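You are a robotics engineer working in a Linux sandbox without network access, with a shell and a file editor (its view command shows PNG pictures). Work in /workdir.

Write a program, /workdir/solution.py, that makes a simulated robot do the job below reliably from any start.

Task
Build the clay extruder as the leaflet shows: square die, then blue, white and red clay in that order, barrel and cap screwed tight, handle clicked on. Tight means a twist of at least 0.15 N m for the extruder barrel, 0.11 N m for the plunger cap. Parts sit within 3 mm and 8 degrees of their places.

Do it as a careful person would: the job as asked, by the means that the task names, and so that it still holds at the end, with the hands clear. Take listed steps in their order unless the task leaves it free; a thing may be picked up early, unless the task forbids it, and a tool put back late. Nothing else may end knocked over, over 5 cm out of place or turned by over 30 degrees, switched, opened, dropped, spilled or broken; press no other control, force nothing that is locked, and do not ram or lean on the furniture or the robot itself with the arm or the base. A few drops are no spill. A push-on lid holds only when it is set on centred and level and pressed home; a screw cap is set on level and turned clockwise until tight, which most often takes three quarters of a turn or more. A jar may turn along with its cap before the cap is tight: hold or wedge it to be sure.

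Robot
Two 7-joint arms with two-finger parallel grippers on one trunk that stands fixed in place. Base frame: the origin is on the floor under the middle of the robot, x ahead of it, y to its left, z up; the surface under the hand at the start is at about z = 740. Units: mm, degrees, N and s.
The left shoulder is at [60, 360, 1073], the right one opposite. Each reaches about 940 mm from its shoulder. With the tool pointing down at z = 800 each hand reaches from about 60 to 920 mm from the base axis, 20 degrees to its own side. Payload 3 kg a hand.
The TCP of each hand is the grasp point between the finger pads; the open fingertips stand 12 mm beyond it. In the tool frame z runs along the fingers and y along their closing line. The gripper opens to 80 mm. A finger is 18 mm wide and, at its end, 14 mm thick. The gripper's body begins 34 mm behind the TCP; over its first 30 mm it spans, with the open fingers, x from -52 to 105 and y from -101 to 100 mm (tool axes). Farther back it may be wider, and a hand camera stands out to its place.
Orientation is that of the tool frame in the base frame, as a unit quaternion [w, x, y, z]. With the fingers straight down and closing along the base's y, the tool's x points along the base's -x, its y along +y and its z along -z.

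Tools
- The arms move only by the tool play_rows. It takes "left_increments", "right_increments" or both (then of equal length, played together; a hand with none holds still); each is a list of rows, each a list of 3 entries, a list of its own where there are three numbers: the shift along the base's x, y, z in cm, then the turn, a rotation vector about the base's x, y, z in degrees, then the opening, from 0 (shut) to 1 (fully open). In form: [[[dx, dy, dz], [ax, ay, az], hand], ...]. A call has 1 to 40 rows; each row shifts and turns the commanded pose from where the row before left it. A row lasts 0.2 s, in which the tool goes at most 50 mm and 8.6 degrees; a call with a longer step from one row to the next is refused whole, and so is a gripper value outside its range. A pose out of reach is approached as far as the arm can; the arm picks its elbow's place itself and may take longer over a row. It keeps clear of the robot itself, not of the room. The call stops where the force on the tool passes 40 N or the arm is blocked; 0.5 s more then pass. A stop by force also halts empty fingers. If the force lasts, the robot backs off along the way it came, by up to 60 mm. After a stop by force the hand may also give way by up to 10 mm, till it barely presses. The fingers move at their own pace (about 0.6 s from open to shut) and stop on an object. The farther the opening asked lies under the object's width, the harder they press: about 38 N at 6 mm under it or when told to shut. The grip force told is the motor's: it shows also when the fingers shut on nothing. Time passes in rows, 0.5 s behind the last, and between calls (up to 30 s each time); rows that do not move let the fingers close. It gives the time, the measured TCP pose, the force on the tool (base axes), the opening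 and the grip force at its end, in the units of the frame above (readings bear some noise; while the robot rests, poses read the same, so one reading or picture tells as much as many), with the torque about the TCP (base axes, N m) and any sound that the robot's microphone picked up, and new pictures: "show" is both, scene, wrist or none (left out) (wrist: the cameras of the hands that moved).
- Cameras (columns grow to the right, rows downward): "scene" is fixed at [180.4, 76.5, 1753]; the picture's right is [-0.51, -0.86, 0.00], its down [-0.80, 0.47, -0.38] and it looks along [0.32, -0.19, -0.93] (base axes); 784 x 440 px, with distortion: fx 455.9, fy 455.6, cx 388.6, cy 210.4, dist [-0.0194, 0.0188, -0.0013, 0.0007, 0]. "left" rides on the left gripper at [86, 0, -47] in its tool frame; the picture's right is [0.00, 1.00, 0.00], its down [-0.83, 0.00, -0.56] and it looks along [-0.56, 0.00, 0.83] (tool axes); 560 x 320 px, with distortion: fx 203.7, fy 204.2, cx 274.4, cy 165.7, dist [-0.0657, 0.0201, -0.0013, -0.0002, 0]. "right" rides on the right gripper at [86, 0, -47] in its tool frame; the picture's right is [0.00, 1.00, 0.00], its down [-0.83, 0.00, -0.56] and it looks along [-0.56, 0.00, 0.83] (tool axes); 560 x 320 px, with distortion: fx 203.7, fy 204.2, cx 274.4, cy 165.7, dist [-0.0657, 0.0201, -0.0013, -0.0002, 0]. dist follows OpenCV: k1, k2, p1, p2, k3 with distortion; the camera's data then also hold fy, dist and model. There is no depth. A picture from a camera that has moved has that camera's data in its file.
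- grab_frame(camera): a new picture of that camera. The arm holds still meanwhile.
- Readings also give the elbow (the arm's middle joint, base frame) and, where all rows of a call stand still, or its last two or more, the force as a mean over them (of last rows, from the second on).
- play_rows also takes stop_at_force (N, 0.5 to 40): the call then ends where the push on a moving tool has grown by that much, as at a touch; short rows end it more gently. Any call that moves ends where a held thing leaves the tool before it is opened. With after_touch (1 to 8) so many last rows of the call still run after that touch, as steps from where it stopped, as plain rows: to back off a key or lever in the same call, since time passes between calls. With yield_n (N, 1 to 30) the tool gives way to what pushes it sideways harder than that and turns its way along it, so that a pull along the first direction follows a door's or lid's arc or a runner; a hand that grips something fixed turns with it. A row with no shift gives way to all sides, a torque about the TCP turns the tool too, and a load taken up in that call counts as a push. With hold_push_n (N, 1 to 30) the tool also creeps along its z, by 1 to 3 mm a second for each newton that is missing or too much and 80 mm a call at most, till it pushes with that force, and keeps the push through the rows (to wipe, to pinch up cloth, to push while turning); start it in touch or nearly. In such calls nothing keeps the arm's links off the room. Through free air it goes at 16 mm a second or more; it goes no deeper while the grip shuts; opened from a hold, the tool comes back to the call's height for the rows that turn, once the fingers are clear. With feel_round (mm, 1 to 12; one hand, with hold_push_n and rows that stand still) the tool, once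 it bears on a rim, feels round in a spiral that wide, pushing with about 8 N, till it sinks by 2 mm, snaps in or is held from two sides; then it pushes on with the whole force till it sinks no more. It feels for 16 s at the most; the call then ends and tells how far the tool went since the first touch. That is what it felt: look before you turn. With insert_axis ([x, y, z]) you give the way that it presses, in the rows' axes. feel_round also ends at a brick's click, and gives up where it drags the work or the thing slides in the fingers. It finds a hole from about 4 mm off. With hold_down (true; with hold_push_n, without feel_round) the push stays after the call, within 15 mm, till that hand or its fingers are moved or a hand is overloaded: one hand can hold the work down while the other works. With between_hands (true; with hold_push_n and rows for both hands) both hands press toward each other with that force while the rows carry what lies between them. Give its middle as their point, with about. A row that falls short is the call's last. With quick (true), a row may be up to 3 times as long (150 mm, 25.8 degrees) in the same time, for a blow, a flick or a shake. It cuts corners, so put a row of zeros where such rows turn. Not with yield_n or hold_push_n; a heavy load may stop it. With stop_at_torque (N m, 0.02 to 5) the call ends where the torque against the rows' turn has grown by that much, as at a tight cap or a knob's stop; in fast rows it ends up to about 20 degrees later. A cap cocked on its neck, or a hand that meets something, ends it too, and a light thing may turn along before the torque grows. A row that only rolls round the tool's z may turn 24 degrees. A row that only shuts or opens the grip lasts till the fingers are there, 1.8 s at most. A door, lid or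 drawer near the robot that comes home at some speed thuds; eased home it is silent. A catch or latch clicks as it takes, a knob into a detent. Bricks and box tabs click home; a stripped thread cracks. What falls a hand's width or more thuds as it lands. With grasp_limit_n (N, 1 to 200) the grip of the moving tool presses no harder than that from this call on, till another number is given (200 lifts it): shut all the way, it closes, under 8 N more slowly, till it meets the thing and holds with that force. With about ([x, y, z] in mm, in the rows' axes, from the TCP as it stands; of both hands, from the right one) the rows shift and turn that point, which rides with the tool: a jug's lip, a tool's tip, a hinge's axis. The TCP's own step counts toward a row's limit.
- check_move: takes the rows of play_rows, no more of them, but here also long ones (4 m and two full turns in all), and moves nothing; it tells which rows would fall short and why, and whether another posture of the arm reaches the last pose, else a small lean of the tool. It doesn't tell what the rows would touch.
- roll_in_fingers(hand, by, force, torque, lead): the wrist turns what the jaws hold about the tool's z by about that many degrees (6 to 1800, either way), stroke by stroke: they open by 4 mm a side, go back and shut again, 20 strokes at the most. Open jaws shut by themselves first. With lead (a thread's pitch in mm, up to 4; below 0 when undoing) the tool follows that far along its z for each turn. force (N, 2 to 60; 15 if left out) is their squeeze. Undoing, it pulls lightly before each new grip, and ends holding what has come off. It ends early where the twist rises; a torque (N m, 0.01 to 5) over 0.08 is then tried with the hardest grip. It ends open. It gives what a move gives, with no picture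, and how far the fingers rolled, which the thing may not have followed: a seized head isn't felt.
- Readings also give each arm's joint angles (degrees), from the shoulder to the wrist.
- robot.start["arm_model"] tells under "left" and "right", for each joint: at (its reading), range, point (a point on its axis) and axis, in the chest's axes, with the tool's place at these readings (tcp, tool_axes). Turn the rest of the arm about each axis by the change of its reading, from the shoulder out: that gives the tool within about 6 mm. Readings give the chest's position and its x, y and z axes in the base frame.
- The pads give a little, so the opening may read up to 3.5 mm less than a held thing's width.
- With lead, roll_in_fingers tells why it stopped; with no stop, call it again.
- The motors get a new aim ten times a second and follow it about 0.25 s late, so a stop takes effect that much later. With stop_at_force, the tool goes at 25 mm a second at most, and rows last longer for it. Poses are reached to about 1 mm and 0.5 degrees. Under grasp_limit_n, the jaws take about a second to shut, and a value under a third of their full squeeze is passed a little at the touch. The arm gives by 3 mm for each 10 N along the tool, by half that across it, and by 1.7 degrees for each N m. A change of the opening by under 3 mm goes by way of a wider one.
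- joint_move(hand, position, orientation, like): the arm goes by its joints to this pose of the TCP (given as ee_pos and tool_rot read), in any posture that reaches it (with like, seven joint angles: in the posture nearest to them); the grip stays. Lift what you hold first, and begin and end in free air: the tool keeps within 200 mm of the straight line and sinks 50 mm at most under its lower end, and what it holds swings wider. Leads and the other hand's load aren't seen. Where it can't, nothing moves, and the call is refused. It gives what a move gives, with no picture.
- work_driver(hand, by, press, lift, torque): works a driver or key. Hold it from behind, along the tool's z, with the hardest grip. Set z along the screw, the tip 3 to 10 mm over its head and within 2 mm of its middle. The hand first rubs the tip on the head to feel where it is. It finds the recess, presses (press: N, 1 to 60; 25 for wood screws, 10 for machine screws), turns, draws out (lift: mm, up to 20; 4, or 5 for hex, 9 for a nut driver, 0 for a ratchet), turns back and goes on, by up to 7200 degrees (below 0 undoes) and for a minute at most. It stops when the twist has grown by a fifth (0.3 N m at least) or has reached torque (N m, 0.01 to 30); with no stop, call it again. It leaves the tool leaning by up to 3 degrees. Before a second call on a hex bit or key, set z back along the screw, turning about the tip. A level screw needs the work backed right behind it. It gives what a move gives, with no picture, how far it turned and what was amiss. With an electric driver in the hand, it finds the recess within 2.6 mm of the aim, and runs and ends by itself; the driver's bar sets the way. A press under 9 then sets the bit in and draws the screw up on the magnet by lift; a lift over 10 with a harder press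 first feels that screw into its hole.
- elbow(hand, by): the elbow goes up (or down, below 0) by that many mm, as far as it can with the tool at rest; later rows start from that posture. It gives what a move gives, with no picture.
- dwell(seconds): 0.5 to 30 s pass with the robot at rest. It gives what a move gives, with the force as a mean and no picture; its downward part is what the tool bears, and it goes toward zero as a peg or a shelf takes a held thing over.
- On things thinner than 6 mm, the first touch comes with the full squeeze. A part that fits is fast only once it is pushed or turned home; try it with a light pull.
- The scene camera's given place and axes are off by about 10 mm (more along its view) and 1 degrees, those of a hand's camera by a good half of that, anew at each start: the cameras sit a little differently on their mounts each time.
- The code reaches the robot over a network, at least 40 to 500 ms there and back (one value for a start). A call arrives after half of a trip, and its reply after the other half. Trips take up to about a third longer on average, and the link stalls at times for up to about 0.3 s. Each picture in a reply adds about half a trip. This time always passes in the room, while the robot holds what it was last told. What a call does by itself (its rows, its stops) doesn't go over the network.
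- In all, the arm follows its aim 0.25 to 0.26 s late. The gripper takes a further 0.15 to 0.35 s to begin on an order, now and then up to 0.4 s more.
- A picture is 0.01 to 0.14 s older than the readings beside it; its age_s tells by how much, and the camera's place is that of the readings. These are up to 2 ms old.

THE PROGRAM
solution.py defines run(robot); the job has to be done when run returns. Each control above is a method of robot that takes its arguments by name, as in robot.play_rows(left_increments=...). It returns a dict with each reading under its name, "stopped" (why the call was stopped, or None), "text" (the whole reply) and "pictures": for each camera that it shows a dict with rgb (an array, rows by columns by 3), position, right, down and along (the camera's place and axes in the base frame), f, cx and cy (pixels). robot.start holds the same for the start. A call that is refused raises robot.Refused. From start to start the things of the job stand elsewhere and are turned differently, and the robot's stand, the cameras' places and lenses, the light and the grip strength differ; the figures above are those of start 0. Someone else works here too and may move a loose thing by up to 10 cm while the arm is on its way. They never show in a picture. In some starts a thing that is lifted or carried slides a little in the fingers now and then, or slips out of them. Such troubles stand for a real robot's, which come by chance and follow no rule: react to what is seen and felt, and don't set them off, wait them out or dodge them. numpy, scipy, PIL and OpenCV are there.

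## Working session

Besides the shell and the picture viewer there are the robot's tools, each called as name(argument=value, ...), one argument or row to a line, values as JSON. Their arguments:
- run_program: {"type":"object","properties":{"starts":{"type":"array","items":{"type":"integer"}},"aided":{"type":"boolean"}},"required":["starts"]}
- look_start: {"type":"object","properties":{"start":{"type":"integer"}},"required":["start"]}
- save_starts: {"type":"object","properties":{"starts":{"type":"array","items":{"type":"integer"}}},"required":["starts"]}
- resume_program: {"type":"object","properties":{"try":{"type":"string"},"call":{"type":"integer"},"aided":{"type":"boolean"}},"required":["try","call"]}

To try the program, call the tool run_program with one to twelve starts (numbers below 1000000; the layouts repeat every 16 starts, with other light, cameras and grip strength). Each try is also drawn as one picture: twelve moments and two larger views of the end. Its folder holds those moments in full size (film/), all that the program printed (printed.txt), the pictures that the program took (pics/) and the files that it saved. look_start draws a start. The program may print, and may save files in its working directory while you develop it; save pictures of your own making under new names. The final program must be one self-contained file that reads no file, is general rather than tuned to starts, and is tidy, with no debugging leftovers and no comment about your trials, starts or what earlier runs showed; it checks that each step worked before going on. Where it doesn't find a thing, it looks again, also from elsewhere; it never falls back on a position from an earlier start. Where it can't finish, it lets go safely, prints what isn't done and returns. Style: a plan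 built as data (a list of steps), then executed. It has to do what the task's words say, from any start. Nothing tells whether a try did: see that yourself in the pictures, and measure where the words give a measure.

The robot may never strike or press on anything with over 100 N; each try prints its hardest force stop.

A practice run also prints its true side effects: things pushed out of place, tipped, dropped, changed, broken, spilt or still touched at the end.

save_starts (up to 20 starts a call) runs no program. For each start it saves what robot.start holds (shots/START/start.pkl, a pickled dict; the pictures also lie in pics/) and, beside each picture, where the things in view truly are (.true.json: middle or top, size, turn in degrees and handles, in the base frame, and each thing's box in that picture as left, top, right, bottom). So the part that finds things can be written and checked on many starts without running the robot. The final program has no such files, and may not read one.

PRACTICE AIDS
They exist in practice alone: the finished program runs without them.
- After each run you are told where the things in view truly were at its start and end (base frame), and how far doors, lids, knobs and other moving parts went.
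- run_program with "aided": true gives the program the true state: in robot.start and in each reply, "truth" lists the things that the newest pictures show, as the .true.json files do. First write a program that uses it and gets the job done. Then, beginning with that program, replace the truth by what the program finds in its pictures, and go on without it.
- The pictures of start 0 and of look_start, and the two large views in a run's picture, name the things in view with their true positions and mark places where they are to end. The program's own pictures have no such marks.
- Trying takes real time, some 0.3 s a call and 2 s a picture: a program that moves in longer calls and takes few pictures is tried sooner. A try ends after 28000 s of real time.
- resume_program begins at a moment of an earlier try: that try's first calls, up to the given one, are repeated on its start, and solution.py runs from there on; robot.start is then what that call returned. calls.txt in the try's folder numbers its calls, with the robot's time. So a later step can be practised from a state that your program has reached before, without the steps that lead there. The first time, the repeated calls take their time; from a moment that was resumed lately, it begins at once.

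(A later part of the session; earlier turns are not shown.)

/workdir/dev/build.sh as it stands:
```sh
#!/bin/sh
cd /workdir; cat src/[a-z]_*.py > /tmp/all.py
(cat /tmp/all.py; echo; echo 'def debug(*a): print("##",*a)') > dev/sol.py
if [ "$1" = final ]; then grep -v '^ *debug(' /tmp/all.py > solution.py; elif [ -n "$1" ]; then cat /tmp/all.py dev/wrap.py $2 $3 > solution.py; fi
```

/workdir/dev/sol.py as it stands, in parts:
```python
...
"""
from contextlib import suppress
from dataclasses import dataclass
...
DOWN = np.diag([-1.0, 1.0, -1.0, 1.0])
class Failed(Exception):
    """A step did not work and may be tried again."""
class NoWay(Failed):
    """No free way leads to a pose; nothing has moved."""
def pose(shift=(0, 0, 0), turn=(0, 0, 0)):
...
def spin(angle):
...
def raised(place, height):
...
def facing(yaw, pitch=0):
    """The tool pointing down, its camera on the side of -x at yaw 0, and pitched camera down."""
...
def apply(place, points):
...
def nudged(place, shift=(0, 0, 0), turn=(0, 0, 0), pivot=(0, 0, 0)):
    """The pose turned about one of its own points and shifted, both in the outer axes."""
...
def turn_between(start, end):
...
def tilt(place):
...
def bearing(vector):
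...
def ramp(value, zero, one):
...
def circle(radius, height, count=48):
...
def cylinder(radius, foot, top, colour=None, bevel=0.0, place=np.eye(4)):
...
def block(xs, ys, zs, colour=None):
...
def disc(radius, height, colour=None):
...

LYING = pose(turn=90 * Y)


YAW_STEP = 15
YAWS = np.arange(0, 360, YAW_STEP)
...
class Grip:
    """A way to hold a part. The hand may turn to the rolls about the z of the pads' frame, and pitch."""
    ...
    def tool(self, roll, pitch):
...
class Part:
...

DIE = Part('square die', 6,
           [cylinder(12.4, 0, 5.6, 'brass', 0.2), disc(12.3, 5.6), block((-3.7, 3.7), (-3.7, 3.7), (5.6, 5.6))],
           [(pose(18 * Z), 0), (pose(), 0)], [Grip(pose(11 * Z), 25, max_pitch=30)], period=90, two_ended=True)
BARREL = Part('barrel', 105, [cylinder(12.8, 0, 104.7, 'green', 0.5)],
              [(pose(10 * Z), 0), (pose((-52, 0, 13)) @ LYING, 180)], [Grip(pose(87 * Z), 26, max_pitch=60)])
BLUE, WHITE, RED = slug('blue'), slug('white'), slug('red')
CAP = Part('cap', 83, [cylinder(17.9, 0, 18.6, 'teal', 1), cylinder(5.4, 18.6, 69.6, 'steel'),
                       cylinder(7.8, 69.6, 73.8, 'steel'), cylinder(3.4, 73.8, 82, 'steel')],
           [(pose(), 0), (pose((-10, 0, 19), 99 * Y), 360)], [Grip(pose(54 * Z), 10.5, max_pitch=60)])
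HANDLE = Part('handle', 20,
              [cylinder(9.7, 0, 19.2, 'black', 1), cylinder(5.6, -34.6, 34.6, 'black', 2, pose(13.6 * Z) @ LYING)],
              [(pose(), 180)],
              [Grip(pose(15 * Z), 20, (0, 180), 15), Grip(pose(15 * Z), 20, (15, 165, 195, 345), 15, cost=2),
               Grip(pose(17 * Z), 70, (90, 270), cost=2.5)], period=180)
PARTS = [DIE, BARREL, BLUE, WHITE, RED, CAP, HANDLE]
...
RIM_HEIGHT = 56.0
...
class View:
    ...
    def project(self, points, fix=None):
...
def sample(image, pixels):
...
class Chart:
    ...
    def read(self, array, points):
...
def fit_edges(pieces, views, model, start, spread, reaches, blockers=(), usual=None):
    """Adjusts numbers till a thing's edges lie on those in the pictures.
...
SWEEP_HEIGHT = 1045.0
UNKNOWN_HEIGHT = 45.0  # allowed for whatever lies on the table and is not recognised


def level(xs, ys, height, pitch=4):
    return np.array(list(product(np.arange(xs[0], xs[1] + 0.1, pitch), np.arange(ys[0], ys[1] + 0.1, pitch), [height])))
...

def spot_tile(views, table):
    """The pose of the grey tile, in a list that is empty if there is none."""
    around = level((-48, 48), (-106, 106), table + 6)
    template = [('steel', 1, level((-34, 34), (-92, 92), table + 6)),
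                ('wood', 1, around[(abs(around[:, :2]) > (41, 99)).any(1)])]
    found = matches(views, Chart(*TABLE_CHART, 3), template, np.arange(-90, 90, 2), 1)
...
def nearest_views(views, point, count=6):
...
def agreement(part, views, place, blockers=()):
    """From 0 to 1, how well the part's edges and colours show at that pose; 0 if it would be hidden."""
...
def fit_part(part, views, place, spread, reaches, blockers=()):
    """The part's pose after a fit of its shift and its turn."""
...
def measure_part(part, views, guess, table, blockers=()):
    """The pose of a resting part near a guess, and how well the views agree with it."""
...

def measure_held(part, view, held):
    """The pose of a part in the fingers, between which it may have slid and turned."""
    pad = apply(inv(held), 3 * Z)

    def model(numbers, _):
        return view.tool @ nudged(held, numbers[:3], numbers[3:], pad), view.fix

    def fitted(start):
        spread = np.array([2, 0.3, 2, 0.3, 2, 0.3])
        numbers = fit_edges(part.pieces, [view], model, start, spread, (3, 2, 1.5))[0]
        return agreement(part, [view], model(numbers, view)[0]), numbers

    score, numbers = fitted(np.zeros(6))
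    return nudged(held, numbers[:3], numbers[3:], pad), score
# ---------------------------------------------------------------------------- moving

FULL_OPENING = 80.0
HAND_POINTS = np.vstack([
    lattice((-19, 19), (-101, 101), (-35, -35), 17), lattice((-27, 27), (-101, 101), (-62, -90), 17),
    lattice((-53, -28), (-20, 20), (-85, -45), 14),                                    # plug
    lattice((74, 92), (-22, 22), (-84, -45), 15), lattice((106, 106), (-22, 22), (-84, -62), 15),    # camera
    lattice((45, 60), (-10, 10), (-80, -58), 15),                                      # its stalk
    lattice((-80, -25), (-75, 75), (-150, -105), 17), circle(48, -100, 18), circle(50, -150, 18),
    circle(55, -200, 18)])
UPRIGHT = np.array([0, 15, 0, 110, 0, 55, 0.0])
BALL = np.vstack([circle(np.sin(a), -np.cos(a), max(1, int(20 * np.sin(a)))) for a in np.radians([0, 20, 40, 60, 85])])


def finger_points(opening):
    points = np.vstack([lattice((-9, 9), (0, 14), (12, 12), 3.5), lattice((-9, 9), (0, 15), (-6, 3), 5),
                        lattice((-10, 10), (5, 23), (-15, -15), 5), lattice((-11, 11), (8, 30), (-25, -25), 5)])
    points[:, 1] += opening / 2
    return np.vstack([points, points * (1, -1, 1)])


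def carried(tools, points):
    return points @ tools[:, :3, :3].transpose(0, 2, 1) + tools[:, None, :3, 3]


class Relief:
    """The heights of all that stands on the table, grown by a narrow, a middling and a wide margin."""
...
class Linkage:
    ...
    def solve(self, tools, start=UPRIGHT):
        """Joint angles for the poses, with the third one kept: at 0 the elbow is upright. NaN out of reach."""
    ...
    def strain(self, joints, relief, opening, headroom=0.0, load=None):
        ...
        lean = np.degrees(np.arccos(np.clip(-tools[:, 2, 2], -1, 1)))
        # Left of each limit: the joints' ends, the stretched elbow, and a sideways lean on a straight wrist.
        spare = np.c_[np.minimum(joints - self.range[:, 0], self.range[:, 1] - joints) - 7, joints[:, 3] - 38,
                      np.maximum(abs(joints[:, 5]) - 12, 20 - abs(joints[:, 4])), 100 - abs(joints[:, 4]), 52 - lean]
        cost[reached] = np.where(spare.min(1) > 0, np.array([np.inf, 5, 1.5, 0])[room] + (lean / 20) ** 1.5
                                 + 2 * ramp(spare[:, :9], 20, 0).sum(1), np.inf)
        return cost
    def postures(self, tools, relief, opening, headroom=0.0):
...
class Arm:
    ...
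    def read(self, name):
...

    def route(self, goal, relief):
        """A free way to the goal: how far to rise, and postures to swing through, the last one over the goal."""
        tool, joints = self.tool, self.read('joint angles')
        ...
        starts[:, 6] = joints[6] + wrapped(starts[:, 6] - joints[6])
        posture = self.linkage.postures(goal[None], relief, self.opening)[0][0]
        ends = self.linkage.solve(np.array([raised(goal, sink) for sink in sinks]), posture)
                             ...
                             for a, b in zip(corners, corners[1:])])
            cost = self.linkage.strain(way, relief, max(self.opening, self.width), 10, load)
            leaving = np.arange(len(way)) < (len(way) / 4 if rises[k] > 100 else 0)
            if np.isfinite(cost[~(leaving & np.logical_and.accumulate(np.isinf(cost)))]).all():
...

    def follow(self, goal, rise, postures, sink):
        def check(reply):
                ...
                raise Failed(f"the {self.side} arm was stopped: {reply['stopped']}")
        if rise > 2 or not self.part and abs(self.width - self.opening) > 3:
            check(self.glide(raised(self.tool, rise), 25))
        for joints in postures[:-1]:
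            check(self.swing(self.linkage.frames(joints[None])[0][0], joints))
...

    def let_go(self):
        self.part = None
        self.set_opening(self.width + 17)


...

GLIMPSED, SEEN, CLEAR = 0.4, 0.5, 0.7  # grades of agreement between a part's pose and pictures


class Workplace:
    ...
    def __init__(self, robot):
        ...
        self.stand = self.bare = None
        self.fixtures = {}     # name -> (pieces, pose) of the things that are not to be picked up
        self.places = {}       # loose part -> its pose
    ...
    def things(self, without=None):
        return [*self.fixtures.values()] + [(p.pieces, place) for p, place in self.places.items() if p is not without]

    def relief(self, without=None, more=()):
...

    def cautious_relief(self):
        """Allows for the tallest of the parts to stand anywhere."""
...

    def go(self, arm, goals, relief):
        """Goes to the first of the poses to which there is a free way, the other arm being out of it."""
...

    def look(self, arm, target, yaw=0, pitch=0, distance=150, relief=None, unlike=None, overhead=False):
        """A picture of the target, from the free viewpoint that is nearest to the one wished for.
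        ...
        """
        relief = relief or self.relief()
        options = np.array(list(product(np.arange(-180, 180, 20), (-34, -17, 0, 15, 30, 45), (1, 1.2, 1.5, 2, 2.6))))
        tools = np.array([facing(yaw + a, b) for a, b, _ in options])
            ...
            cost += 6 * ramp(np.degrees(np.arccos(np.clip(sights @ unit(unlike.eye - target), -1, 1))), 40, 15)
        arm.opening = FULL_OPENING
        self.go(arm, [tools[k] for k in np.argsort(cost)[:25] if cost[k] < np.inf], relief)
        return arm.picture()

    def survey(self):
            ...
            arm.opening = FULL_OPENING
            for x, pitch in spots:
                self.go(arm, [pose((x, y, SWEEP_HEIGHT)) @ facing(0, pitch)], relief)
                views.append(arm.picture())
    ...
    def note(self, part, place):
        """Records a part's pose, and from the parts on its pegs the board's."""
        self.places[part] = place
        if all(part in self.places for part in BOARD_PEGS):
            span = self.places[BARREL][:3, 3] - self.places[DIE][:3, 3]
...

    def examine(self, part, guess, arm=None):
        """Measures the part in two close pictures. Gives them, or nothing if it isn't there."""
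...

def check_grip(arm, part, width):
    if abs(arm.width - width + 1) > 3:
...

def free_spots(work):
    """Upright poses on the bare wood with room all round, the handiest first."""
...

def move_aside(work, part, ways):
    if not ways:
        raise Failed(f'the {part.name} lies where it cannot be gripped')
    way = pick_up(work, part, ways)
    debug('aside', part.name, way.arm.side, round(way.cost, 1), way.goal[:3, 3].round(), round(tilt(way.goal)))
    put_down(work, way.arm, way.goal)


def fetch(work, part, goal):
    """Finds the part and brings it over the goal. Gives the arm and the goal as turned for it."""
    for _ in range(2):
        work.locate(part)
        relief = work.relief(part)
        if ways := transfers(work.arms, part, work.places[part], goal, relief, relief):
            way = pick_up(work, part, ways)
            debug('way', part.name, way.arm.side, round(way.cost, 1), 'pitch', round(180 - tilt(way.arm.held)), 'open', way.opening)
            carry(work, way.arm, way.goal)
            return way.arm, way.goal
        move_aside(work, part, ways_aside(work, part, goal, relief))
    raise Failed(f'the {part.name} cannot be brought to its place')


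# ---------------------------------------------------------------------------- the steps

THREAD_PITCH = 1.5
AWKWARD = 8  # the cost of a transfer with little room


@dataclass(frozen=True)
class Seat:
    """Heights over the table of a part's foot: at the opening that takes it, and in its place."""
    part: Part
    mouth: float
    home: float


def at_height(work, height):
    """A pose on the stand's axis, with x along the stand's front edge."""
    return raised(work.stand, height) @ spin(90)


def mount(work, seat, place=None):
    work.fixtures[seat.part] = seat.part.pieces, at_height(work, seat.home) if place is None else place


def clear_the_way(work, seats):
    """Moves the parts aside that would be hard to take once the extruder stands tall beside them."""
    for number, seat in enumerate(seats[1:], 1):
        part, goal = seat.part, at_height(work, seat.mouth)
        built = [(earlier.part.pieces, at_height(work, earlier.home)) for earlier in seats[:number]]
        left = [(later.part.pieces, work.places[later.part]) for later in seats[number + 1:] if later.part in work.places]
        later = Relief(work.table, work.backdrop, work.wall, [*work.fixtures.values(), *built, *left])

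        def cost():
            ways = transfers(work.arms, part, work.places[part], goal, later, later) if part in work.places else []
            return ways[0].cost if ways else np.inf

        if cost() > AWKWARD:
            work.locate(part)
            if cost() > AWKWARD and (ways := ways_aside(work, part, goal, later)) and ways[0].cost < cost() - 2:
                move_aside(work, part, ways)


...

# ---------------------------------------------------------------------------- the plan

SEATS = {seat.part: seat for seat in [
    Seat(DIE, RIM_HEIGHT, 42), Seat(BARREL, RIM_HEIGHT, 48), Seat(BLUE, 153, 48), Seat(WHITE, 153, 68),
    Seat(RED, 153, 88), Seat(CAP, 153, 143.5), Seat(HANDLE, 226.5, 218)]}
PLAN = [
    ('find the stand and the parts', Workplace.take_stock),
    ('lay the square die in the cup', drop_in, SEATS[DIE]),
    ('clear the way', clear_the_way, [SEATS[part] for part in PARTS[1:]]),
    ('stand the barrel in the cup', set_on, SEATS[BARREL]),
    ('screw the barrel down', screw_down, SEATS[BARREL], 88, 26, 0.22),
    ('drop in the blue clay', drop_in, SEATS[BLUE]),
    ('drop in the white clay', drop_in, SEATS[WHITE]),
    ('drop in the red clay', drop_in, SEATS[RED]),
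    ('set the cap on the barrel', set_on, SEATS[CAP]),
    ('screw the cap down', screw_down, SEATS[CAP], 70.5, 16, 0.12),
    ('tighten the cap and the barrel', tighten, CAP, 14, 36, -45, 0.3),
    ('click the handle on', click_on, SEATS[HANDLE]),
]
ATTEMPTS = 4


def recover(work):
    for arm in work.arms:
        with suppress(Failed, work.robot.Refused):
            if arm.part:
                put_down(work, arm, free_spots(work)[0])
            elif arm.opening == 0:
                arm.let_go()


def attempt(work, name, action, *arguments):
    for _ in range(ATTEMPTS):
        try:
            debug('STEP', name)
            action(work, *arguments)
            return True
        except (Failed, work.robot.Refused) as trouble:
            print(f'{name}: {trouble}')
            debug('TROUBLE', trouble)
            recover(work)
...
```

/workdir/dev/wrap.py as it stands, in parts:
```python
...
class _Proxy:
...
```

```bash
cd /workdir && cp -r src /tmp/src_v18 && python - <<'E'
import re
def sub(path, old, new):
    s=open(path).read()
    assert s.count(old)==1,(path,old,s.count(old))
    open(path,'w').write(s.replace(old,new))

# ---- things
sub('src/b_things.py',"""[(pose(18 * Z), 0), (pose(), 0)], [Grip(pose(11 * Z), 25, max_pitch=30)], period=90, two_ended=True)""",
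"""[(pose(18 * Z), 0), (pose(), 0)],
           [Grip(pose(8.5 * Z), 25, max_pitch=30), Grip(pose(11 * Z), 25, max_pitch=30, cost=1)],
           period=90, two_ended=True)""")
sub('src/b_things.py',"""LYING = pose(turn=90 * Y)


YAW_STEP""","""LYING = pose(turn=90 * Y)
YAW_STEP""")
sub('src/b_things.py',"""DIE = Part('square die', 6,
           [cylinder(12.4, 0, 5.6, 'brass', 0.2), disc(12.3, 5.6), block((-3.7, 3.7), (-3.7, 3.7), (5.6, 5.6))],""",
"""SQUARE_HOLE = block((-3.7, 3.7), (-3.7, 3.7), (5.6, 5.6))
DIE = Part('square die', 6, [cylinder(12.4, 0, 5.6, 'brass', 0.2), disc(12.3, 5.6), SQUARE_HOLE],""")

# ---- finding
s=open('src/d_find.py').read()
s=s[:s.index('def measure_held')].replace('\n\n\n\ndef spot_tile','\n\n\ndef spot_tile')+'''def measure_held(part, view, held):
    """The pose of a part in the fingers, between which it may have slid down and turned, and its agreement."""
    pad, down = apply(inv(held), 3 * Z), -view.tool[2, :3]

    def slid(slide, turn, yaw):
        return nudged(held, slide * down, turn * Y, pad) @ spin(yaw)

    def model(numbers, _):
        return view.tool @ pose(numbers[3] * Y) @ slid(*numbers[:3]), view.fix

    def fitted(slide, turn):
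        start, spread = (slide, turn, 0, 0), np.array([2, 2, 5, 0.5])
        numbers = fit_edges(part.pieces, [view], model, start, spread, (3, 2, 1.5))[0]
        return agreement(part, [view], model(numbers, view)[0]), numbers[:3]

    score, numbers = fitted(0, 0)
    if score < CLEAR:
        others = [fitted(slide, turn) for slide in (0, 3, 6, 9, 12) for turn in (-8, 0, 8)]
        score, numbers = max([(score, numbers), *others], key=lambda fit: fit[0] - 0.05 * (fit[1] is not numbers))
    debug('in hand', part.name, numbers.round(1), round(score, 2))
    if norm((slid(*numbers) - held)[:3, 3]) < 2:
        numbers[:2] = 0
    return slid(*numbers), score


def shows_square_hole(view, place):
    """Whether the die's hole is in sight near that pose."""
    def model(numbers, _):
        return nudged(place, (*numbers[:2], 0), numbers[2] * Z), view.fix
    fits = [fit_edges([SQUARE_HOLE], [view], model, (0, 0, yaw), np.array([1, 1, 15]), (3, 2, 1.5))
            for yaw in (0, 30, 60)]
    best = max(np.concatenate([[0], *edges.values()]).mean() for numbers, edges in fits if norm(numbers[:2]) < 3)
    debug('hole', round(best, 2), [n.round(1) for n, _ in fits])
    return best > CLEAR


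def shade_inside(view, place):
    """The part whose colour comes nearest to what shows at that pose, down the barrel."""
    tone = sample(view.tones, view.project(apply(place, np.vstack([circle(r, 0, 12) for r in (2, 4, 6)])))).mean(0)
    debug('bore', tone.round(2))
    return min(BORE_TONES, key=lambda part: norm((tone - BORE_TONES[part]) * (0.3, 1, 1)))
'''
s=s.replace("""best = max(np.concatenate([[0], *edges.values()]).mean() for numbers, edges in fits if norm(numbers[:2]) < 3)""",
"""best = max(np.concatenate([[0], *edges.values()]).mean() * (norm(numbers[:2]) < 3) for numbers, edges in fits)""")
s=s.replace("""UNKNOWN_HEIGHT = 45.0  # allowed for whatever lies on the table and is not recognised
""","""UNKNOWN_HEIGHT = 45.0  # allowed for whatever lies on the table and is not recognised
GLIMPSED, SEEN, CLEAR = 0.4, 0.5, 0.7  # grades of agreement between a part's pose and pictures
BORE_TONES = {DIE: (0.0, -0.1, -0.1), BLUE: (-1.2, -0.35, 0.7), WHITE: (-0.5, -0.15, 0.28), RED: (-0.8, 0.4, 0.33)}
""")
open('src/d_find.py','w').write(s)

# ---- motion
p='src/e_motion.py'
sub(p,"""        # Left of each limit: the joints' ends, the stretched elbow, and a sideways lean on a straight wrist.
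        spare = np.c_[np.minimum(joints - self.range[:, 0], self.range[:, 1] - joints) - 7, joints[:, 3] - 38,
                      np.maximum(abs(joints[:, 5]) - 12, 20 - abs(joints[:, 4])), 100 - abs(joints[:, 4]), 52 - lean]
        cost[reached] = np.where(spare.min(1) > 0, np.array([np.inf, 5, 1.5, 0])[room] + (lean / 20) ** 1.5
                                 + 2 * ramp(spare[:, :9], 20, 0).sum(1), np.inf)""",
"""        # Left of each limit: the joints' ends, the stretched elbow, the arm across the chest,
        # a sideways lean on a straight wrist, and the lean itself.
        spare = np.c_[np.minimum(joints - self.range[:, 0], self.range[:, 1] - joints) - 7, joints[:, 3] - 38,
                      2 * (54 - joints[:, 0]), np.maximum(abs(joints[:, 5]) - 12, 20 - abs(joints[:, 4])),
                      100 - abs(joints[:, 4]), 52 - lean]
        cost[reached] = np.where(spare.min(1) > 0, np.array([np.inf, 5, 1.5, 0])[room] + (lean / 20) ** 1.5
                                 + 2 * ramp(spare[:, :-2], 20, 0).sum(1), np.inf)""")
sub(p,"""    def route(self, goal, relief):
        \"\"\"A free way to the goal: how far to rise, and postures to swing through, the last one over the goal.\"\"\"""",
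"""    def route(self, goal, opening, *reliefs):
        \"\"\"A way to the goal that is free in all the reliefs; the goal need be so in the first alone.

        Gives how far to rise, the postures to swing through, and how far to sink from the last of them.
        \"\"\"""")
sub(p,"postures(goal[None], relief, self.opening)[0][0]","postures(goal[None], reliefs[0], opening)[0][0]")
sub(p,"""            cost = self.linkage.strain(way, relief, max(self.opening, self.width), 10, load)
""","""            cost = sum(self.linkage.strain(way, relief, max(opening, self.width), 10, load) for relief in reliefs)
""")
sub(p,"""    def follow(self, goal, rise, postures, sink):""","""    def follow(self, goal, opening, rise, postures, sink):""")
sub(p,"""        if rise > 2 or not self.part and abs(self.width - self.opening) > 3:
            check(self.glide(raised(self.tool, rise), 25))
""","""        if rise > 2:
            check(self.glide(raised(self.tool, rise), 25))
        if opening != self.opening:
            self.set_opening(opening)
""")
sub(p,"""    def let_go(self):
        self.part = None
        self.set_opening(self.width + 17)
""","""    def shut_on(self, part, width):
        \"\"\"Shuts the fingers, and tells whether they stop at that width of the part.\"\"\"
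        self.set_opening(0, part.squeeze)
        return abs(self.width + 1 - width) < 3

    def let_go(self, room=17):
        self.part = None
        self.set_opening(self.width + room)
""")

# ---- workplace
p='src/f_cell.py'
sub(p,"""GLIMPSED, SEEN, CLEAR = 0.4, 0.5, 0.7  # grades of agreement between a part's pose and pictures
""","""TALL_PARTS = [BARREL, CAP]
LEEWAY = 100  # how far someone may have moved a loose part
""")
sub(p,"""    def cautious_relief(self):""","""    def wary_relief(self):
        \"\"\"Allows for the tall loose parts having been moved since they were seen.\"\"\"
        corners = [apply(self.places[part], part.corners) for part in TALL_PARTS if part in self.places]
        return self.relief(more=[([cylinder(LEEWAY + 15, 0, points[:, 2].max())], pose((*points.mean(0)[:2], 0)))
                                 for points in corners])

    def cautious_relief(self):""")
s=open(p).read()
a,b=s.index('    def go(self'),s.index('    def look(self')
s=s[:a]+'''    def go(self, arm, goals, relief, opening=None):
        """Goes to the first of the poses to which there is a free way, the other arm being out of it."""
        for other in self.arms:
            if other is not arm:
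                self.park(other)
        self.travel(arm, goals, relief, arm.opening if opening is None else opening)

    def travel(self, arm, goals, relief, opening):
        wary = self.wary_relief()
        for goal in goals:
            if route := arm.route(goal, opening, relief, wary) or arm.route(goal, opening, relief):
                with suppress(self.robot.Refused):
                    return arm.follow(goal, opening, *route)
        raise NoWay(f'no free way for the {arm.side} arm')

    def park(self, arm):
        home = pose((430, 0.97 * arm.linkage.points[0, 1], 1080)) @ DOWN
        if norm((arm.tool - home)[:3, 3]) > 10:
            self.travel(arm, [home], self.relief(), arm.opening)

'''+s[b:]
s=s.replace("relief = relief or self.relief()\n","relief = relief or self.wary_relief()\n")
s=s.replace("""        arm.opening = FULL_OPENING
        self.go(arm, [tools[k] for k in np.argsort(cost)[:25] if cost[k] < np.inf], relief)
        return arm.picture()
""","""        self.go(arm, [tools[k] for k in np.argsort(cost)[:25] if cost[k] < np.inf], relief, FULL_OPENING)
        return arm.picture()

    def look_twice(self, part, place, pitch=-17):
        \"\"\"Close pictures of the part at that pose, from two sides.\"\"\"
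        middle, distance = apply(place, part.middle), 135 + part.length / 2
        arm, relief = self.nearest_arm(middle), self.wary_relief()
        first = self.look(arm, middle, 50, pitch, distance, relief)
        return [first, self.look(arm, middle, -50, pitch, distance, relief, unlike=first)]
""")
s=s.replace("""            arm.opening = FULL_OPENING
            for x, pitch in spots:
                self.go(arm, [pose((x, y, SWEEP_HEIGHT)) @ facing(0, pitch)], relief)""","""            for x, pitch in spots:
                self.go(arm, [pose((x, y, SWEEP_HEIGHT)) @ facing(0, pitch)], relief, FULL_OPENING)""")
a=s.index('    def examine(self')
s=s[:a]+'''    def examine(self, part, guess):
        """Measures the part in two close pictures. Gives them, or nothing if it isn't there."""
        self.places[part] = guess
        try:
            views = self.look_twice(part, guess)
        finally:
            del self.places[part]
        found = [measure_part(part, views, guess, self.table, self.blockers(part))]
        if found[0][1] < CLEAR:
            found += self.spot(part, views, apply(guess, part.middle), 50)
        place, score = max(found, key=lambda option: option[1])
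        debug('examine', part.name, apply(place, part.middle).round(1), round(tilt(place)), round(bearing(place[:, 0])), round(score, 2))
        if score < SEEN:
            return []
        self.note(part, place)
        return views

    def guesses(self, part):
        """Where the part may be: as last seen, then as seen from round that place, then anywhere."""
        if part in self.places:
            self.last_seen[part] = self.places[part][:3, 3]
            yield self.places[part]
        if part in self.last_seen:
            point, relief = np.r_[self.last_seen[part][:2], self.table], self.cautious_relief()
            views = [self.look(self.nearest_arm(point), point, yaw, -17, 290, relief) for yaw in (80, 0, -80)]
            yield from [place for place, score in self.spot(part, views, point, 220)[:2] if score > GLIMPSED]
        yield from [place for place, score in self.spot(part, self.survey())[:4] if score > GLIMPSED / 2]

    def locate(self, part):
        """Finds the part and measures it. Gives the close pictures of it."""
        for guess in self.guesses(part):
            with suppress(NoWay):
                if views := self.examine(part, guess):
                    return views
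        raise Failed(f'the {part.name} is nowhere to be seen')

    def check_neighbours(self, part, views):
        """Finds anew the tall parts near this one that the views don't show where they were."""
        for other in TALL_PARTS:
            place = self.places.get(other)
            if other is not part and place is not None and norm((place - self.places[part])[:2, 3]) < LEEWAY + 130:
                showing, blockers = nearest_views(views, apply(place, other.middle)), self.blockers(other)
                place = fit_part(other, showing, place, (1, 1, 0.2, 0.2, 0.2, 1), (2, 1.5), blockers)
                debug('neighbour', other.name, len(showing), round(agreement(other, showing, place, blockers), 2))
                if agreement(other, showing, place, blockers) < SEEN:
                    self.locate(other)


'''
open(p,'w').write(s)

# ---- handling
p='src/g_handle.py'
s=open(p).read()
a,b=s.index('def check_grip'),s.index('def free_spots')
s=s[:a]+'''def hover(work, part, ways):
    """Goes over the part by the first of the transfers that can be started, and gives that transfer."""
    relief, top = work.relief(), apply(work.places[part], part.corners)[:, 2].max()
    best = [way for arm in work.arms for way in [way for way in ways if way.arm is arm][:6]]
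    for way in sorted(best, key=lambda way: way.cost):
        with suppress(NoWay):
            work.go(way.arm, [raised(way.grasp, top + 28 - way.grasp[2, 3])], relief, way.opening)
            return way
    raise NoWay(f'no free way to the {part.name}')


def reach_down(arm, part, grasp):
    """Lowers the open fingers round a part."""
    arm.glide(raised(grasp, 5), 5, stop_at_force=6)
    if arm.tool[2, 3] > grasp[2, 3] + 8 or arm.lower(grasp) and arm.tool[2, 3] > grasp[2, 3] + 3:
        raise Failed(f'the fingers met something on the way to the {part.name}')


def pick_up(work, part, ways):
    """Takes the part by one of the transfers, and gives that transfer."""
    way = hover(work, part, ways)
    arm, blockers = way.arm, work.blockers(part)
    debug('way', part.name, arm.side, round(way.cost, 1), 'pitch', round(180 - tilt(way.held)), 'open', way.opening, 'to', way.goal[:3, 3].round())
    views = [arm.picture()]
    seen = fit_part(part, views, work.places[part], (0.5, 0.5, 0.01, 0.01, 0.01, 1), (2, 1.5), blockers)
    debug('hover', part.name, (seen - work.places[part])[:3, 3].round(1), round(agreement(part, views, seen, blockers), 2))
    if agreement(part, views, seen, blockers) < GLIMPSED or norm((seen - work.places[part])[:3, 3]) > 3:
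        raise Failed(f'the {part.name} is no longer where it was')
    reach_down(arm, part, way.grasp)
    offset = inv(arm.tool) @ way.grasp
    if not arm.shut_on(part, way.grip.width):
        raise Failed(f'the fingers missed the {part.name}')
    arm.part, arm.held = part, pose(offset[:3, 3] * (1, 0, 1), turn_between(pose(), offset) * Y) @ way.held
    work.last_seen[part] = work.places.pop(part)[:3, 3]
    start = arm.tool
    arm.glide(raised(start, 30), 5, stop_at_force=15)
    if arm.tool[2, 3] < start[2, 3] + 20:
        arm.let_go()
        raise Failed(f'the {part.name} is caught on something')
    return way


def carry(work, arm, goals):
    """Brings the held part over one of the goals. Tells whether it sits in the fingers in a known way."""
    part = arm.part
    try:
        work.go(arm, [raised(goal, lift) @ inv(arm.held) for goal in goals for lift in (25, 45)], work.relief())
    finally:
        work.last_seen[part] = arm.tool[:3, 3]
    held, score = measure_held(part, arm.picture(), arm.held)
    debug('held', part.name, 'nominal', apply(arm.tool @ arm.held, part.middle).round(1), 'now', apply(arm.tool @ held, part.middle).round(1), round(bearing((arm.tool @ held)[:, 0])))
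    if score > GLIMPSED:
        arm.held = held
    return score > GLIMPSED


def feed(arm, mouth, depth, entry):
    """Lowers the held part through an opening till it is that deep or rests, which it mustn't short of the entry."""
    foot = arm.held[:3, 3]

    def reached():
        return mouth[2, 3] - apply(arm.tool, foot)[2]

    arm.glide(raised(mouth, 5) @ inv(arm.held), 4, stop_at_force=6)
    arm.settle(raised(mouth, 4) @ inv(arm.held), 0.5, foot)
    met = arm.lower(raised(mouth, -depth) @ inv(arm.held), foot)
    debug('feed', arm.part.name, met, round(reached(), 1), 'of', round(depth, 1), (arm.tool @ arm.held - mouth)[:2, 3].round(1))
    if met and reached() < entry:
        arm.play([arm.tool] * 3, hold_push_n=6, feel_round=4, insert_axis=[0, 0, -1])
        debug('felt', round(reached(), 1), (arm.tool @ arm.held - mouth)[:2, 3].round(1))
        if reached() < entry - 0.7:
            raise Failed(f'the {arm.part.name} does not go in')


def put_down(work, arm, spots):
    """Sets the held part down at the first of the poses to which there is a way."""
    part = arm.part
    carry(work, arm, spots)
    lowest = apply(arm.tool @ arm.held, part.corners)[:, 2].min()
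    arm.glide(raised(arm.tool, work.table + 5 - lowest), 4, stop_at_force=4)
    arm.lower(raised(arm.tool, -12))
    work.note(part, arm.tool @ arm.held)
    arm.let_go()


'''+s[b:]
a=s.index('def move_aside')
s=s[:a]+'''def move_aside(work, part, ways):
    if not ways:
        raise Failed(f'the {part.name} lies where it cannot be gripped')
    way = pick_up(work, part, ways)
    put_down(work, way.arm, [way.goal])


def fetch(work, part, goal):
    """Finds the part and brings it over the goal. Gives the arm and the goal as turned for it."""
    for _ in range(2):
        work.check_neighbours(part, work.locate(part))
        relief = work.relief(part)
        if ways := transfers(work.arms, part, work.places[part], goal, relief, relief):
            way = pick_up(work, part, ways)
            if not carry(work, way.arm, [way.goal]):
                raise Failed(f'the {part.name} does not sit in the fingers as it should')
            return way.arm, way.goal
        move_aside(work, part, ways_aside(work, part, goal, relief))
    raise Failed(f'the {part.name} cannot be brought to its place')


def free_hand(work, arm):
    """Puts what the hand holds on the table, or opens it if it is shut on something that stands."""
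    if arm.part:
        now = arm.tool @ arm.held
        spots = np.array([nudged(now, (spot - now)[:3, 3], yaw * Z) for spot in free_spots(work) for yaw in YAWS[::3]])
        strain = arm.strain(raised(spots, 12) @ inv(arm.held), work.relief(), arm.width + 17)
        put_down(work, arm, spots[np.argsort(strain)[:8]])
    elif arm.opening == 0:
        arm.let_go()


'''
open(p,'w').write(s)

open('src/h_steps.py','w').write('''# ---------------------------------------------------------------------------- the steps

THREAD_PITCH = 1.5
AWKWARD = 8  # the cost of a transfer with little room


@dataclass(frozen=True)
class Seat:
    """Heights over the table of a part's foot: at the opening that takes it, surely in it, and in its place."""
    part: Part
    mouth: float
    entry: float
    home: float


@dataclass(frozen=True)
class Twist:
    """Where the fingers hold a part to turn it, over its foot, and the torque (N m) to turn it to."""
    height: float
    width: float
    torque: float
    pitch: float = 0


def at_height(work, height):
    """A pose on the stand's axis, with x along the stand's front edge."""
    return raised(work.stand, height) @ spin(90)


def clear_the_way(work, seats):
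    """Moves the parts aside that would be hard to take once the extruder stands tall beside them."""
    for number, seat in enumerate(seats[1:], 1):
        part, goal = seat.part, at_height(work, seat.mouth)
        built = [(earlier.part.pieces, at_height(work, earlier.home)) for earlier in seats[:number]]
        left = [(later.part.pieces, work.places[later.part]) for later in seats[number + 1:] if later.part in work.places]
        later = Relief(work.table, work.backdrop, work.wall, [*work.fixtures.values(), *built, *left])

        def cost():
            ways = transfers(work.arms, part, work.places[part], goal, later, later) if part in work.places else []
            return ways[0].cost if ways else np.inf

        if cost() > AWKWARD:
            work.check_neighbours(part, work.locate(part))
            if cost() > AWKWARD and (ways := ways_aside(work, part, goal, later)) and ways[0].cost < cost() - 2:
                move_aside(work, part, ways)


def lies_inside(work, seat):
    """Looks down the stand's axis: is the part the topmost thing in there?"""
    point = at_height(work, seat.mouth)[:3, 3]
    view = work.look(work.nearest_arm(point), point, 180, -34, 115, overhead=True)
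    if seat.part is DIE:
        return shows_square_hole(view, at_height(work, seat.home))
    return shade_inside(view, at_height(work, seat.home + seat.part.length)) is seat.part


def drop_in(work, seat):
    """Feeds a part into the opening as far as the fingers allow, lets it drop, and feels whether it has gone."""
    part = seat.part
    if part not in work.places and lies_inside(work, seat):
        return
    arm, mouth = fetch(work, part, at_height(work, seat.mouth))
    width, depth = arm.width + 1, apply(inv(arm.held), finger_points(arm.width))[:, 2].min() - 1.2
    for _ in range(3):
        feed(arm, mouth, depth, min(depth - 1.5, seat.mouth - seat.entry))
        arm.let_go()
        arm.glide(raised(arm.tool, 2))
        if not arm.shut_on(part, width):
            break
        debug('STUCK', part.name)
        arm.part = part
        carry(work, arm, [mouth])
    else:
        raise Failed(f'the {part.name} sticks in the opening')
    if not lies_inside(work, seat):
        raise Failed(f'the {part.name} does not lie in its place')


def height_on_stand(work, seat):
    """Looks for the part on the stand. Gives its foot's height if it stands square on the axis, else None."""
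    part, home = seat.part, at_height(work, seat.home)
    work.fixtures[part] = part.pieces, raised(home, 5)
    try:
        views = work.look_twice(part, home, 0)
    finally:
        del work.fixtures[part]
    blockers = work.blockers(part)
    places = [fit_part(part, views, raised(home, lift), (2, 2, 3, 3, 3, 5), (4, 2.5, 1.5), blockers) for lift in (0, 5, 10)]
    score, place = max(((agreement(part, views, place, blockers), place) for place in places), key=lambda fit: fit[0])
    debug('on stand', part.name, (place - home)[:3, 3].round(1), 'tilt', round(tilt(place), 1), 'yaw', round(bearing(place[:, 0]) - bearing(home[:, 0]), 1), round(score, 2))
    if score < SEEN:
        return None
    height = place[2, 3] - work.table
    if norm(apply(place, part.middle)[:2] - home[:2, 3]) > 3 or tilt(place) > 6 or height > seat.mouth - 1:
        work.note(part, place)
        return None
    work.fixtures[part] = part.pieces, at_height(work, height)
    return height


def grip_mounted(work, part, twist, travel):
    """Grips a part that stands on the stand's axis, so that the hand can turn it clockwise that far."""
    place = work.fixtures[part][1]
    grips = [pose(place[:3, 3] + (twist.height - 3) * Z) @ facing(yaw, twist.pitch) @ pose(-3 * Z) for yaw in YAWS]
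    without = Relief(work.table, work.backdrop, work.wall, [t for t in work.things() if t[0] is not part.pieces])
    opening, options = twist.width + 17, []
    for arm in work.arms:
        joints = arm.linkage.solve(np.array(grips))
        costs = arm.linkage.strain(joints, without, opening)
        for k, grip in enumerate(grips):
            swept = np.arange(k, k - travel // YAW_STEP - 1, -1)
            if abs(np.diff(joints[swept], axis=0)).max() < 45 and costs[swept].max() < np.inf:
                options.append((costs[swept].max() + costs[k] / 10, arm, grip))
    for _, arm, grip in sorted(options, key=lambda option: option[0])[:12]:
        with suppress(NoWay):
            work.go(arm, [raised(grip, part.length - twist.height + 28)], work.relief(), opening)
            break
    else:
        raise NoWay(f'no way to grip the {part.name}')
    reach_down(arm, part, grip)
    arm.settle(grip, 0.5)
    arm.set_opening(0)
    if abs(arm.width + 1 - twist.width) > 3:
        raise Failed(f'the fingers missed the {part.name}')
    return arm


def turn_clockwise(arm, axis, angle, step, **options):
    """Turns the hand about the upright line through a point. Gives why it stopped, if it did."""
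    start = arm.tool
    pivot = apply(inv(start), axis)
    tools = [nudged(start, turn=-turn * Z, pivot=pivot) for turn in np.arange(step, angle + 0.1, step)]
    return arm.play(tools, **options)['stopped']


def run_down(work, part, twist):
    """Starts the thread under a light push, and rolls the part in the fingers till it resists."""
    arm = grip_mounted(work, part, twist, 150)
    turn_clockwise(arm, arm.tool[:3, 3], 144, 12, hold_push_n=6, stop_at_torque=twist.torque)
    for _ in range(3):
        reply = arm.call('roll_in_fingers', hand=arm.side, by=1200, force=15, torque=twist.torque, lead=THREAD_PITCH)
        debug('roll', reply['stopped'], reply.get('fingers rolled'), round(arm.tool[2, 3], 1))
        if reply['stopped']:
            break
    arm.set_opening(twist.width + 17)
    if 'torque asked for' not in (reply['stopped'] or ''):
        raise Failed(f'the {part.name} does not get tight')


def screw_on(work, seat, twist):
    """Stands a part on the start of its thread, unless it is there already, and screws it down."""
    part = seat.part
    if part in work.places or height_on_stand(work, seat) is None:
        arm, mouth = fetch(work, part, at_height(work, seat.mouth))
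        feed(arm, mouth, seat.mouth - seat.home, seat.mouth - seat.entry)
        arm.let_go()
        if height_on_stand(work, seat) is None:
            raise Failed(f'the {part.name} does not stand square on its thread')
    run_down(work, part, twist)
    if (height_on_stand(work, seat) or np.inf) > seat.home + 2:
        raise Failed(f'the {part.name} is not screwed home')
    work.fixtures[part] = part.pieces, at_height(work, seat.home)


def tighten(work, part, twist):
    """Turns a part on with the hardest grip till it resists with the torque."""
    for _ in range(6):
        arm = grip_mounted(work, part, twist, 45)
        stopped = turn_clockwise(arm, np.r_[work.stand[:2, 3], arm.tool[2, 3]], 45, 1.5, stop_at_torque=twist.torque)
        debug('tighten', part.name, stopped, arm.read('ft_torque'), arm.read('force'))
        arm.let_go()
        if 'torque grew' in (stopped or ''):
            return
    raise Failed(f'the {part.name} does not get tight')


def withstands_pull(arm):
    """Whether the held part stays down under a light pull."""
    start = arm.tool[2, 3]
    for _ in range(12):
        arm.play([raised(arm.tool, 1.5)] * 3)
        if arm.tool[2, 3] > start + 3 or arm.read('force')[2] < -4:
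            break
    debug('pull', round(arm.tool[2, 3] - start, 1), arm.read('force'))
    return arm.tool[2, 3] < start + 2 and arm.read('force')[2] < -4


def click_on(work, seat):
    """Presses the handle on till it withstands a pull."""
    part = seat.part
    arm, mouth = fetch(work, part, at_height(work, seat.mouth))
    for push in (12, 20, 28):
        feed(arm, mouth, seat.mouth - seat.home + 2, seat.mouth - seat.entry)
        arm.play([arm.tool] * 4, hold_push_n=push, insert_axis=[0, 0, -1])
        if withstands_pull(arm):
            break
    else:
        raise Failed(f'the {part.name} does not click on')
    arm.let_go()
    if (height_on_stand(work, seat) or np.inf) > seat.home + 3:
        raise Failed(f'the {part.name} does not sit in its place')


''')

open('src/z_run.py','w').write('''# ---------------------------------------------------------------------------- the plan

@dataclass(frozen=True)
class Step:
    """An action on the workplace, which raises Failed unless it sees or feels that it has worked."""
    name: str
    action: Callable
    arguments: tuple = ()
    needed: bool = True


SEATS = {seat.part: seat for seat in [
    Seat(DIE, RIM_HEIGHT, 53, 42), Seat(BARREL, RIM_HEIGHT, 53.5, 48),
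    Seat(BLUE, 153, 147, 48), Seat(WHITE, 153, 147, 68), Seat(RED, 153, 147, 88),
    Seat(CAP, 153, 149.5, 143.5), Seat(HANDLE, 226.5, 223, 218)]}
PLAN = [
    Step('find the stand and the parts', Workplace.take_stock),
    Step('lay the square die in the cup', drop_in, (SEATS[DIE],)),
    Step('clear the way', clear_the_way, ([SEATS[part] for part in PARTS[1:]],), needed=False),
    Step('screw the barrel in tight', screw_on, (SEATS[BARREL], Twist(88, 26, 0.22))),
    Step('drop in the blue clay', drop_in, (SEATS[BLUE],)),
    Step('drop in the white clay', drop_in, (SEATS[WHITE],)),
    Step('drop in the red clay', drop_in, (SEATS[RED],)),
    Step('screw the cap on', screw_on, (SEATS[CAP], Twist(70.5, 16, 0.12))),
    Step('tighten the cap', tighten, (CAP, Twist(14, 36, 0.3, pitch=-45))),
    Step('click the handle on', click_on, (SEATS[HANDLE],)),
]
ATTEMPTS = 6


def attempt(work, step):
    """Tries a step till it has worked, freeing the hands after each failure. Tells whether it has."""
    for _ in range(ATTEMPTS):
        try:
            debug('STEP', step.name)
            step.action(work, *step.arguments)
            return True
        except (Failed, work.robot.Refused) as trouble:
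            print(f'{step.name}: {trouble}')
            debug('TROUBLE', trouble)
            for arm in work.arms * 2:
                with suppress(Failed, work.robot.Refused):
                    free_hand(work, arm)
    return False


def run(robot):
    work = Workplace(robot)
    for number, step in enumerate(PLAN):
        if not attempt(work, step) and step.needed:
            print('Not done:', '; '.join(left.name for left in PLAN[number:] if left.needed))
            break
    for arm in work.arms:
        with suppress(Failed, robot.Refused):
            work.park(arm)
''')
sub('src/a_geometry.py',"from contextlib import suppress","from collections.abc import Callable\nfrom contextlib import suppress")
E
sh dev/build.sh dev && python -m pyflakes dev/sol.py 2>&1 | head; python -c "
import sys; sys.path.insert(0,'dev'); import sol"
```

```text
python3.13: No module named pyflakes
```

```bash
cd /workdir && cat > dev/ed.py <<'E'
def sub(path, old, new):
    path='/workdir/src/'+path
    s=open(path).read()
    assert s.count(old)==1,(path,old,s.count(old))
    open(path,'w').write(s.replace(old,new))
E
cd dev && python - <<'E'
from ed import sub
sub('f_cell.py',"""        return [*self.fixtures.values()] + [(p.pieces, place) for p, place in self.places.items() if p is not without]
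""","""        things = {**self.fixtures, **{part: (part.pieces, place) for part, place in self.places.items()}}
        return [thing for key, thing in things.items() if key is not without]
""")
sub('f_cell.py',"""        self.fixtures = {}     # name -> (pieces, pose) of the things that are not to be picked up""","""        self.fixtures = {}     # name or mounted part -> (pieces, pose): what is not to be picked up""")
sub('f_cell.py',"""        \"\"\"Records a part's pose, and from the parts on its pegs the board's.\"\"\"
        self.places[part] = place
""","""        \"\"\"Records a loose part's pose, and from the parts on its pegs the board's.\"\"\"
        self.fixtures.pop(part, None)
        self.places[part] = place
""")
sub('h_steps.py',"""    try:
        views = work.look_twice(part, home, 0)
    finally:
        del work.fixtures[part]
    blockers = work.blockers(part)
""","""    views, blockers = work.look_twice(part, home, 0), work.blockers(part)
""")
sub('h_steps.py',"""    without = Relief(work.table, work.backdrop, work.wall, [t for t in work.things() if t[0] is not part.pieces])
    opening, options = twist.width + 17, []
""","""    without, opening, options = work.relief(part), twist.width + 17, []
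""")
E
sh build.sh dev; cat > /workdir/dev/undefined.py <<'E'
import ast,builtins,sys,symtable
src=open(sys.argv[1]).read()
top=symtable.symtable(src,'x','exec');G={s.get_name() for s in top.get_symbols() if s.is_assigned() or s.is_imported() or s.is_namespace()}
used=set()
def walk(t):
    for s in t.get_symbols():
        if s.is_referenced() and (s.is_global() or t is top):
            used.add(s.get_name())
            if s.get_name() not in G and not hasattr(builtins,s.get_name()): print('undefined',s.get_name(),t.get_name())
        if t.get_type()=='function' and s.is_local() and not s.is_referenced() and s.get_name()!='_' and not any(s.get_name() in [f.get_name() for f in c.get_symbols()] for c in t.get_children()): print('unused local',s.get_name(),t.get_name())
    for c in t.get_children(): walk(c)
walk(top);print('unused',G-used)
tree=ast.parse(src);attrs={n.attr for n in ast.walk(tree) if isinstance(n,ast.Attribute)}
print('unused methods',[f.name for c in tree.body if isinstance(c,ast.ClassDef) for f in c.body if isinstance(f,ast.FunctionDef) and f.name not in attrs and f.name[0]!='_'])
print('long',[i+1 for i,l in enumerate(src.split('\n')) if len(l)>120 and 'debug(' not in l])
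E
python undefined.py sol.py
```

```text
unused local pitch lattice
unused local l lambda
unused local l lambda
unused local l lambda
unused local b lambda
unused local l lambda
unused local l lambda
unused local l lambda
unused local l lambda
unused local .0 genexpr
unused local .0 genexpr
unused local .0 genexpr
unused local .0 genexpr
unused local .0 genexpr
unused local best spot_part
unused local .0 genexpr
unused local pixel nearest_views
unused local numbers agreement
unused local tones agreement
unused local .0 genexpr
unused local .0 genexpr
unused local model shows_square_hole
unused local .0 genexpr
unused local .0 genexpr
unused local readings __init__
unused local without things
unused local yaw look
unused local .0 genexpr
unused local relief guesses
unused local at_start transfers
unused local at_goal transfers
unused local arm transfers
unused local ways hover
unused local arm hover
unused local .0 genexpr
unused local now free_hand
unused local .0 genexpr
unused local place grip_mounted
unused local pivot turn_clockwise
unused local .0 genexpr
unused {'run'}
unused methods []
long [223, 690, 1171, 1175, 1276, 1287, 1365, 1414]
```

run_program(
  starts=[47,35],
  aided=true,
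)

```text
start 47: the program ran to its end; ended at 698 s after 374 calls; force stops 0; side effects: none; picture: runs/019_start47/film.png
truly, at the start (base frame, mm): square die middle [416.0, 197.0, 761.0], turned -97.0 degrees; clay slug middle [461.0, -457.0, 750.0], turned -116.0 degrees; clay slug middle [543.0, -199.0, 750.0], turned 44.0 degrees; clay slug middle [479.0, -287.0, 756.0], turned 91.0 degrees; extruder barrel middle [484.0, 101.0, 802.0], turned -97.0 degrees; plunger cap middle [434.0, -19.0, 781.0], turned 109.0 degrees; tee handle middle [606.0, -174.0, 750.0], turned 84.0 degrees; leaf rod middle [525.0, 288.0, 763.0], turned -103.0 degrees; leaf rod middle [600.0, 347.0, 763.0], turned -91.0 degrees; leaf rod middle [525.0, 347.0, 763.0], turned -80.0 degrees; filler rod middle [605.0, 406.0, 763.0], turned -90.0 degrees; die board middle [449.0, 135.0, 755.0], turned -97.0 degrees; filler rod middle [525.0, 406.0, 763.0], turned -97.0 degrees; triangle die middle [409.0, 140.0, 761.0], turned -97.0 degrees; small tile middle [419.0, -244.0, 743.0], turned -54.0 degrees; clay work tile middle [565.0, 405.0, 743.0], turned -90.0 degrees
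truly, at the end (base frame, mm): square die middle [560.0, -80.0, 785.0], turned -91.0 degrees; clay slug middle [560.0, -81.0, 798.0], turned -110.0 degrees; clay slug middle [520.0, -380.0, 750.0], turned -90.0 degrees; clay slug middle [479.0, -287.0, 756.0], turned 91.0 degrees; extruder barrel middle [560.0, -80.0, 840.0], turned -103.0 degrees; plunger cap middle [434.0, -19.0, 781.0], turned 109.0 degrees; tee handle middle [601.0, -281.0, 750.0], turned 0.0 degrees; leaf rod middle [525.0, 347.0, 763.0], turned -80.0 degrees; filler rod middle [525.0, 406.0, 763.0], turned -97.0 degrees; leaf rod middle [525.0, 288.0, 763.0], turned -103.0 degrees; filler rod middle [525.0, 463.0, 763.0], turned -85.0 degrees; small tile middle [419.0, -244.0, 743.0], turned -54.0 degrees; leaf rod middle [600.0, 347.0, 763.0], turned -91.0 degrees; filler rod middle [605.0, 406.0, 763.0], turned -90.0 degrees; clay work tile middle [565.0, 405.0, 743.0], turned -90.0 degrees; filler rod middle [605.0, 463.0, 763.0], turned -91.0 degrees
drop in the white clay: the white clay does not sit in the fingers as it should
drop in the white clay: the white clay does not sit in the fingers as it should
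drop in the white clay: the white clay does not sit in the fingers as it should
drop in the white clay: the white clay does not sit in the fingers as it should
drop in the white clay: the white clay does not sit in the fingers as it should
drop in the white clay: the white clay does not sit in the fingers as it should
Not done: drop in the white clay; drop in the red clay; screw the cap on; tighten the cap; click the handle on
calls 374 real 435 cpu 61

start 35: the program ran to its end; ended at 895 s after 420 calls; force stops 0; side effects: none; picture: runs/019_start35/film.png
truly, at the start (base frame, mm): square die middle [521.0, 237.0, 761.0], turned -91.0 degrees; clay slug middle [691.0, -20.0, 750.0], turned 89.0 degrees; clay slug middle [628.0, -122.0, 750.0], turned 104.0 degrees; clay slug middle [674.0, -108.0, 750.0], turned 56.0 degrees; extruder barrel middle [600.0, 149.0, 802.0], turned -91.0 degrees; plunger cap middle [502.0, -99.0, 781.0], turned -97.0 degrees; tee handle middle [664.0, -188.0, 750.0], turned 54.0 degrees; leaf rod middle [575.0, 338.0, 763.0], turned -103.0 degrees; leaf rod middle [575.0, 397.0, 763.0], turned -80.0 degrees; triangle die middle [520.0, 180.0, 761.0], turned -91.0 degrees; leaf rod middle [650.0, 397.0, 763.0], turned -91.0 degrees; die board middle [560.0, 179.0, 755.0], turned -91.0 degrees; filler rod middle [575.0, 456.0, 763.0], turned -97.0 degrees; round die middle [520.0, 123.0, 761.0], turned -91.0 degrees; filler rod middle [655.0, 456.0, 763.0], turned -90.0 degrees; small tile middle [575.0, -250.0, 743.0], turned -90.0 degrees
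truly, at the end (base frame, mm): square die middle [610.0, -30.0, 785.0], turned -92.0 degrees; clay slug middle [610.0, -30.0, 818.0], turned -73.0 degrees; clay slug middle [610.0, -30.0, 838.0], turned 66.0 degrees; extruder barrel middle [610.0, -30.0, 840.0], turned -98.0 degrees; plunger cap middle [610.0, -30.0, 925.0], turned -94.0 degrees; tee handle middle [610.0, -30.0, 967.0], turned 90.0 degrees; leaf rod middle [575.0, 338.0, 763.0], turned -103.0 degrees; leaf rod middle [575.0, 397.0, 763.0], turned -80.0 degrees; filler rod middle [575.0, 456.0, 763.0], turned -97.0 degrees; triangle die middle [520.0, 180.0, 761.0], turned -91.0 degrees; small tile middle [575.0, -250.0, 743.0], turned -90.0 degrees; leaf rod middle [650.0, 397.0, 763.0], turned -91.0 degrees; die board middle [560.0, 179.0, 755.0], turned -91.0 degrees; clay work tile middle [615.0, 455.0, 743.0], turned -90.0 degrees; round die middle [520.0, 123.0, 761.0], turned -91.0 degrees; filler rod middle [655.0, 456.0, 763.0], turned -90.0 degrees
drop in the white clay: the white clay does not sit in the fingers as it should
drop in the white clay: the white clay is no longer where it was
drop in the white clay: the white clay is no longer where it was
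calls 420 real 560 cpu 71
```

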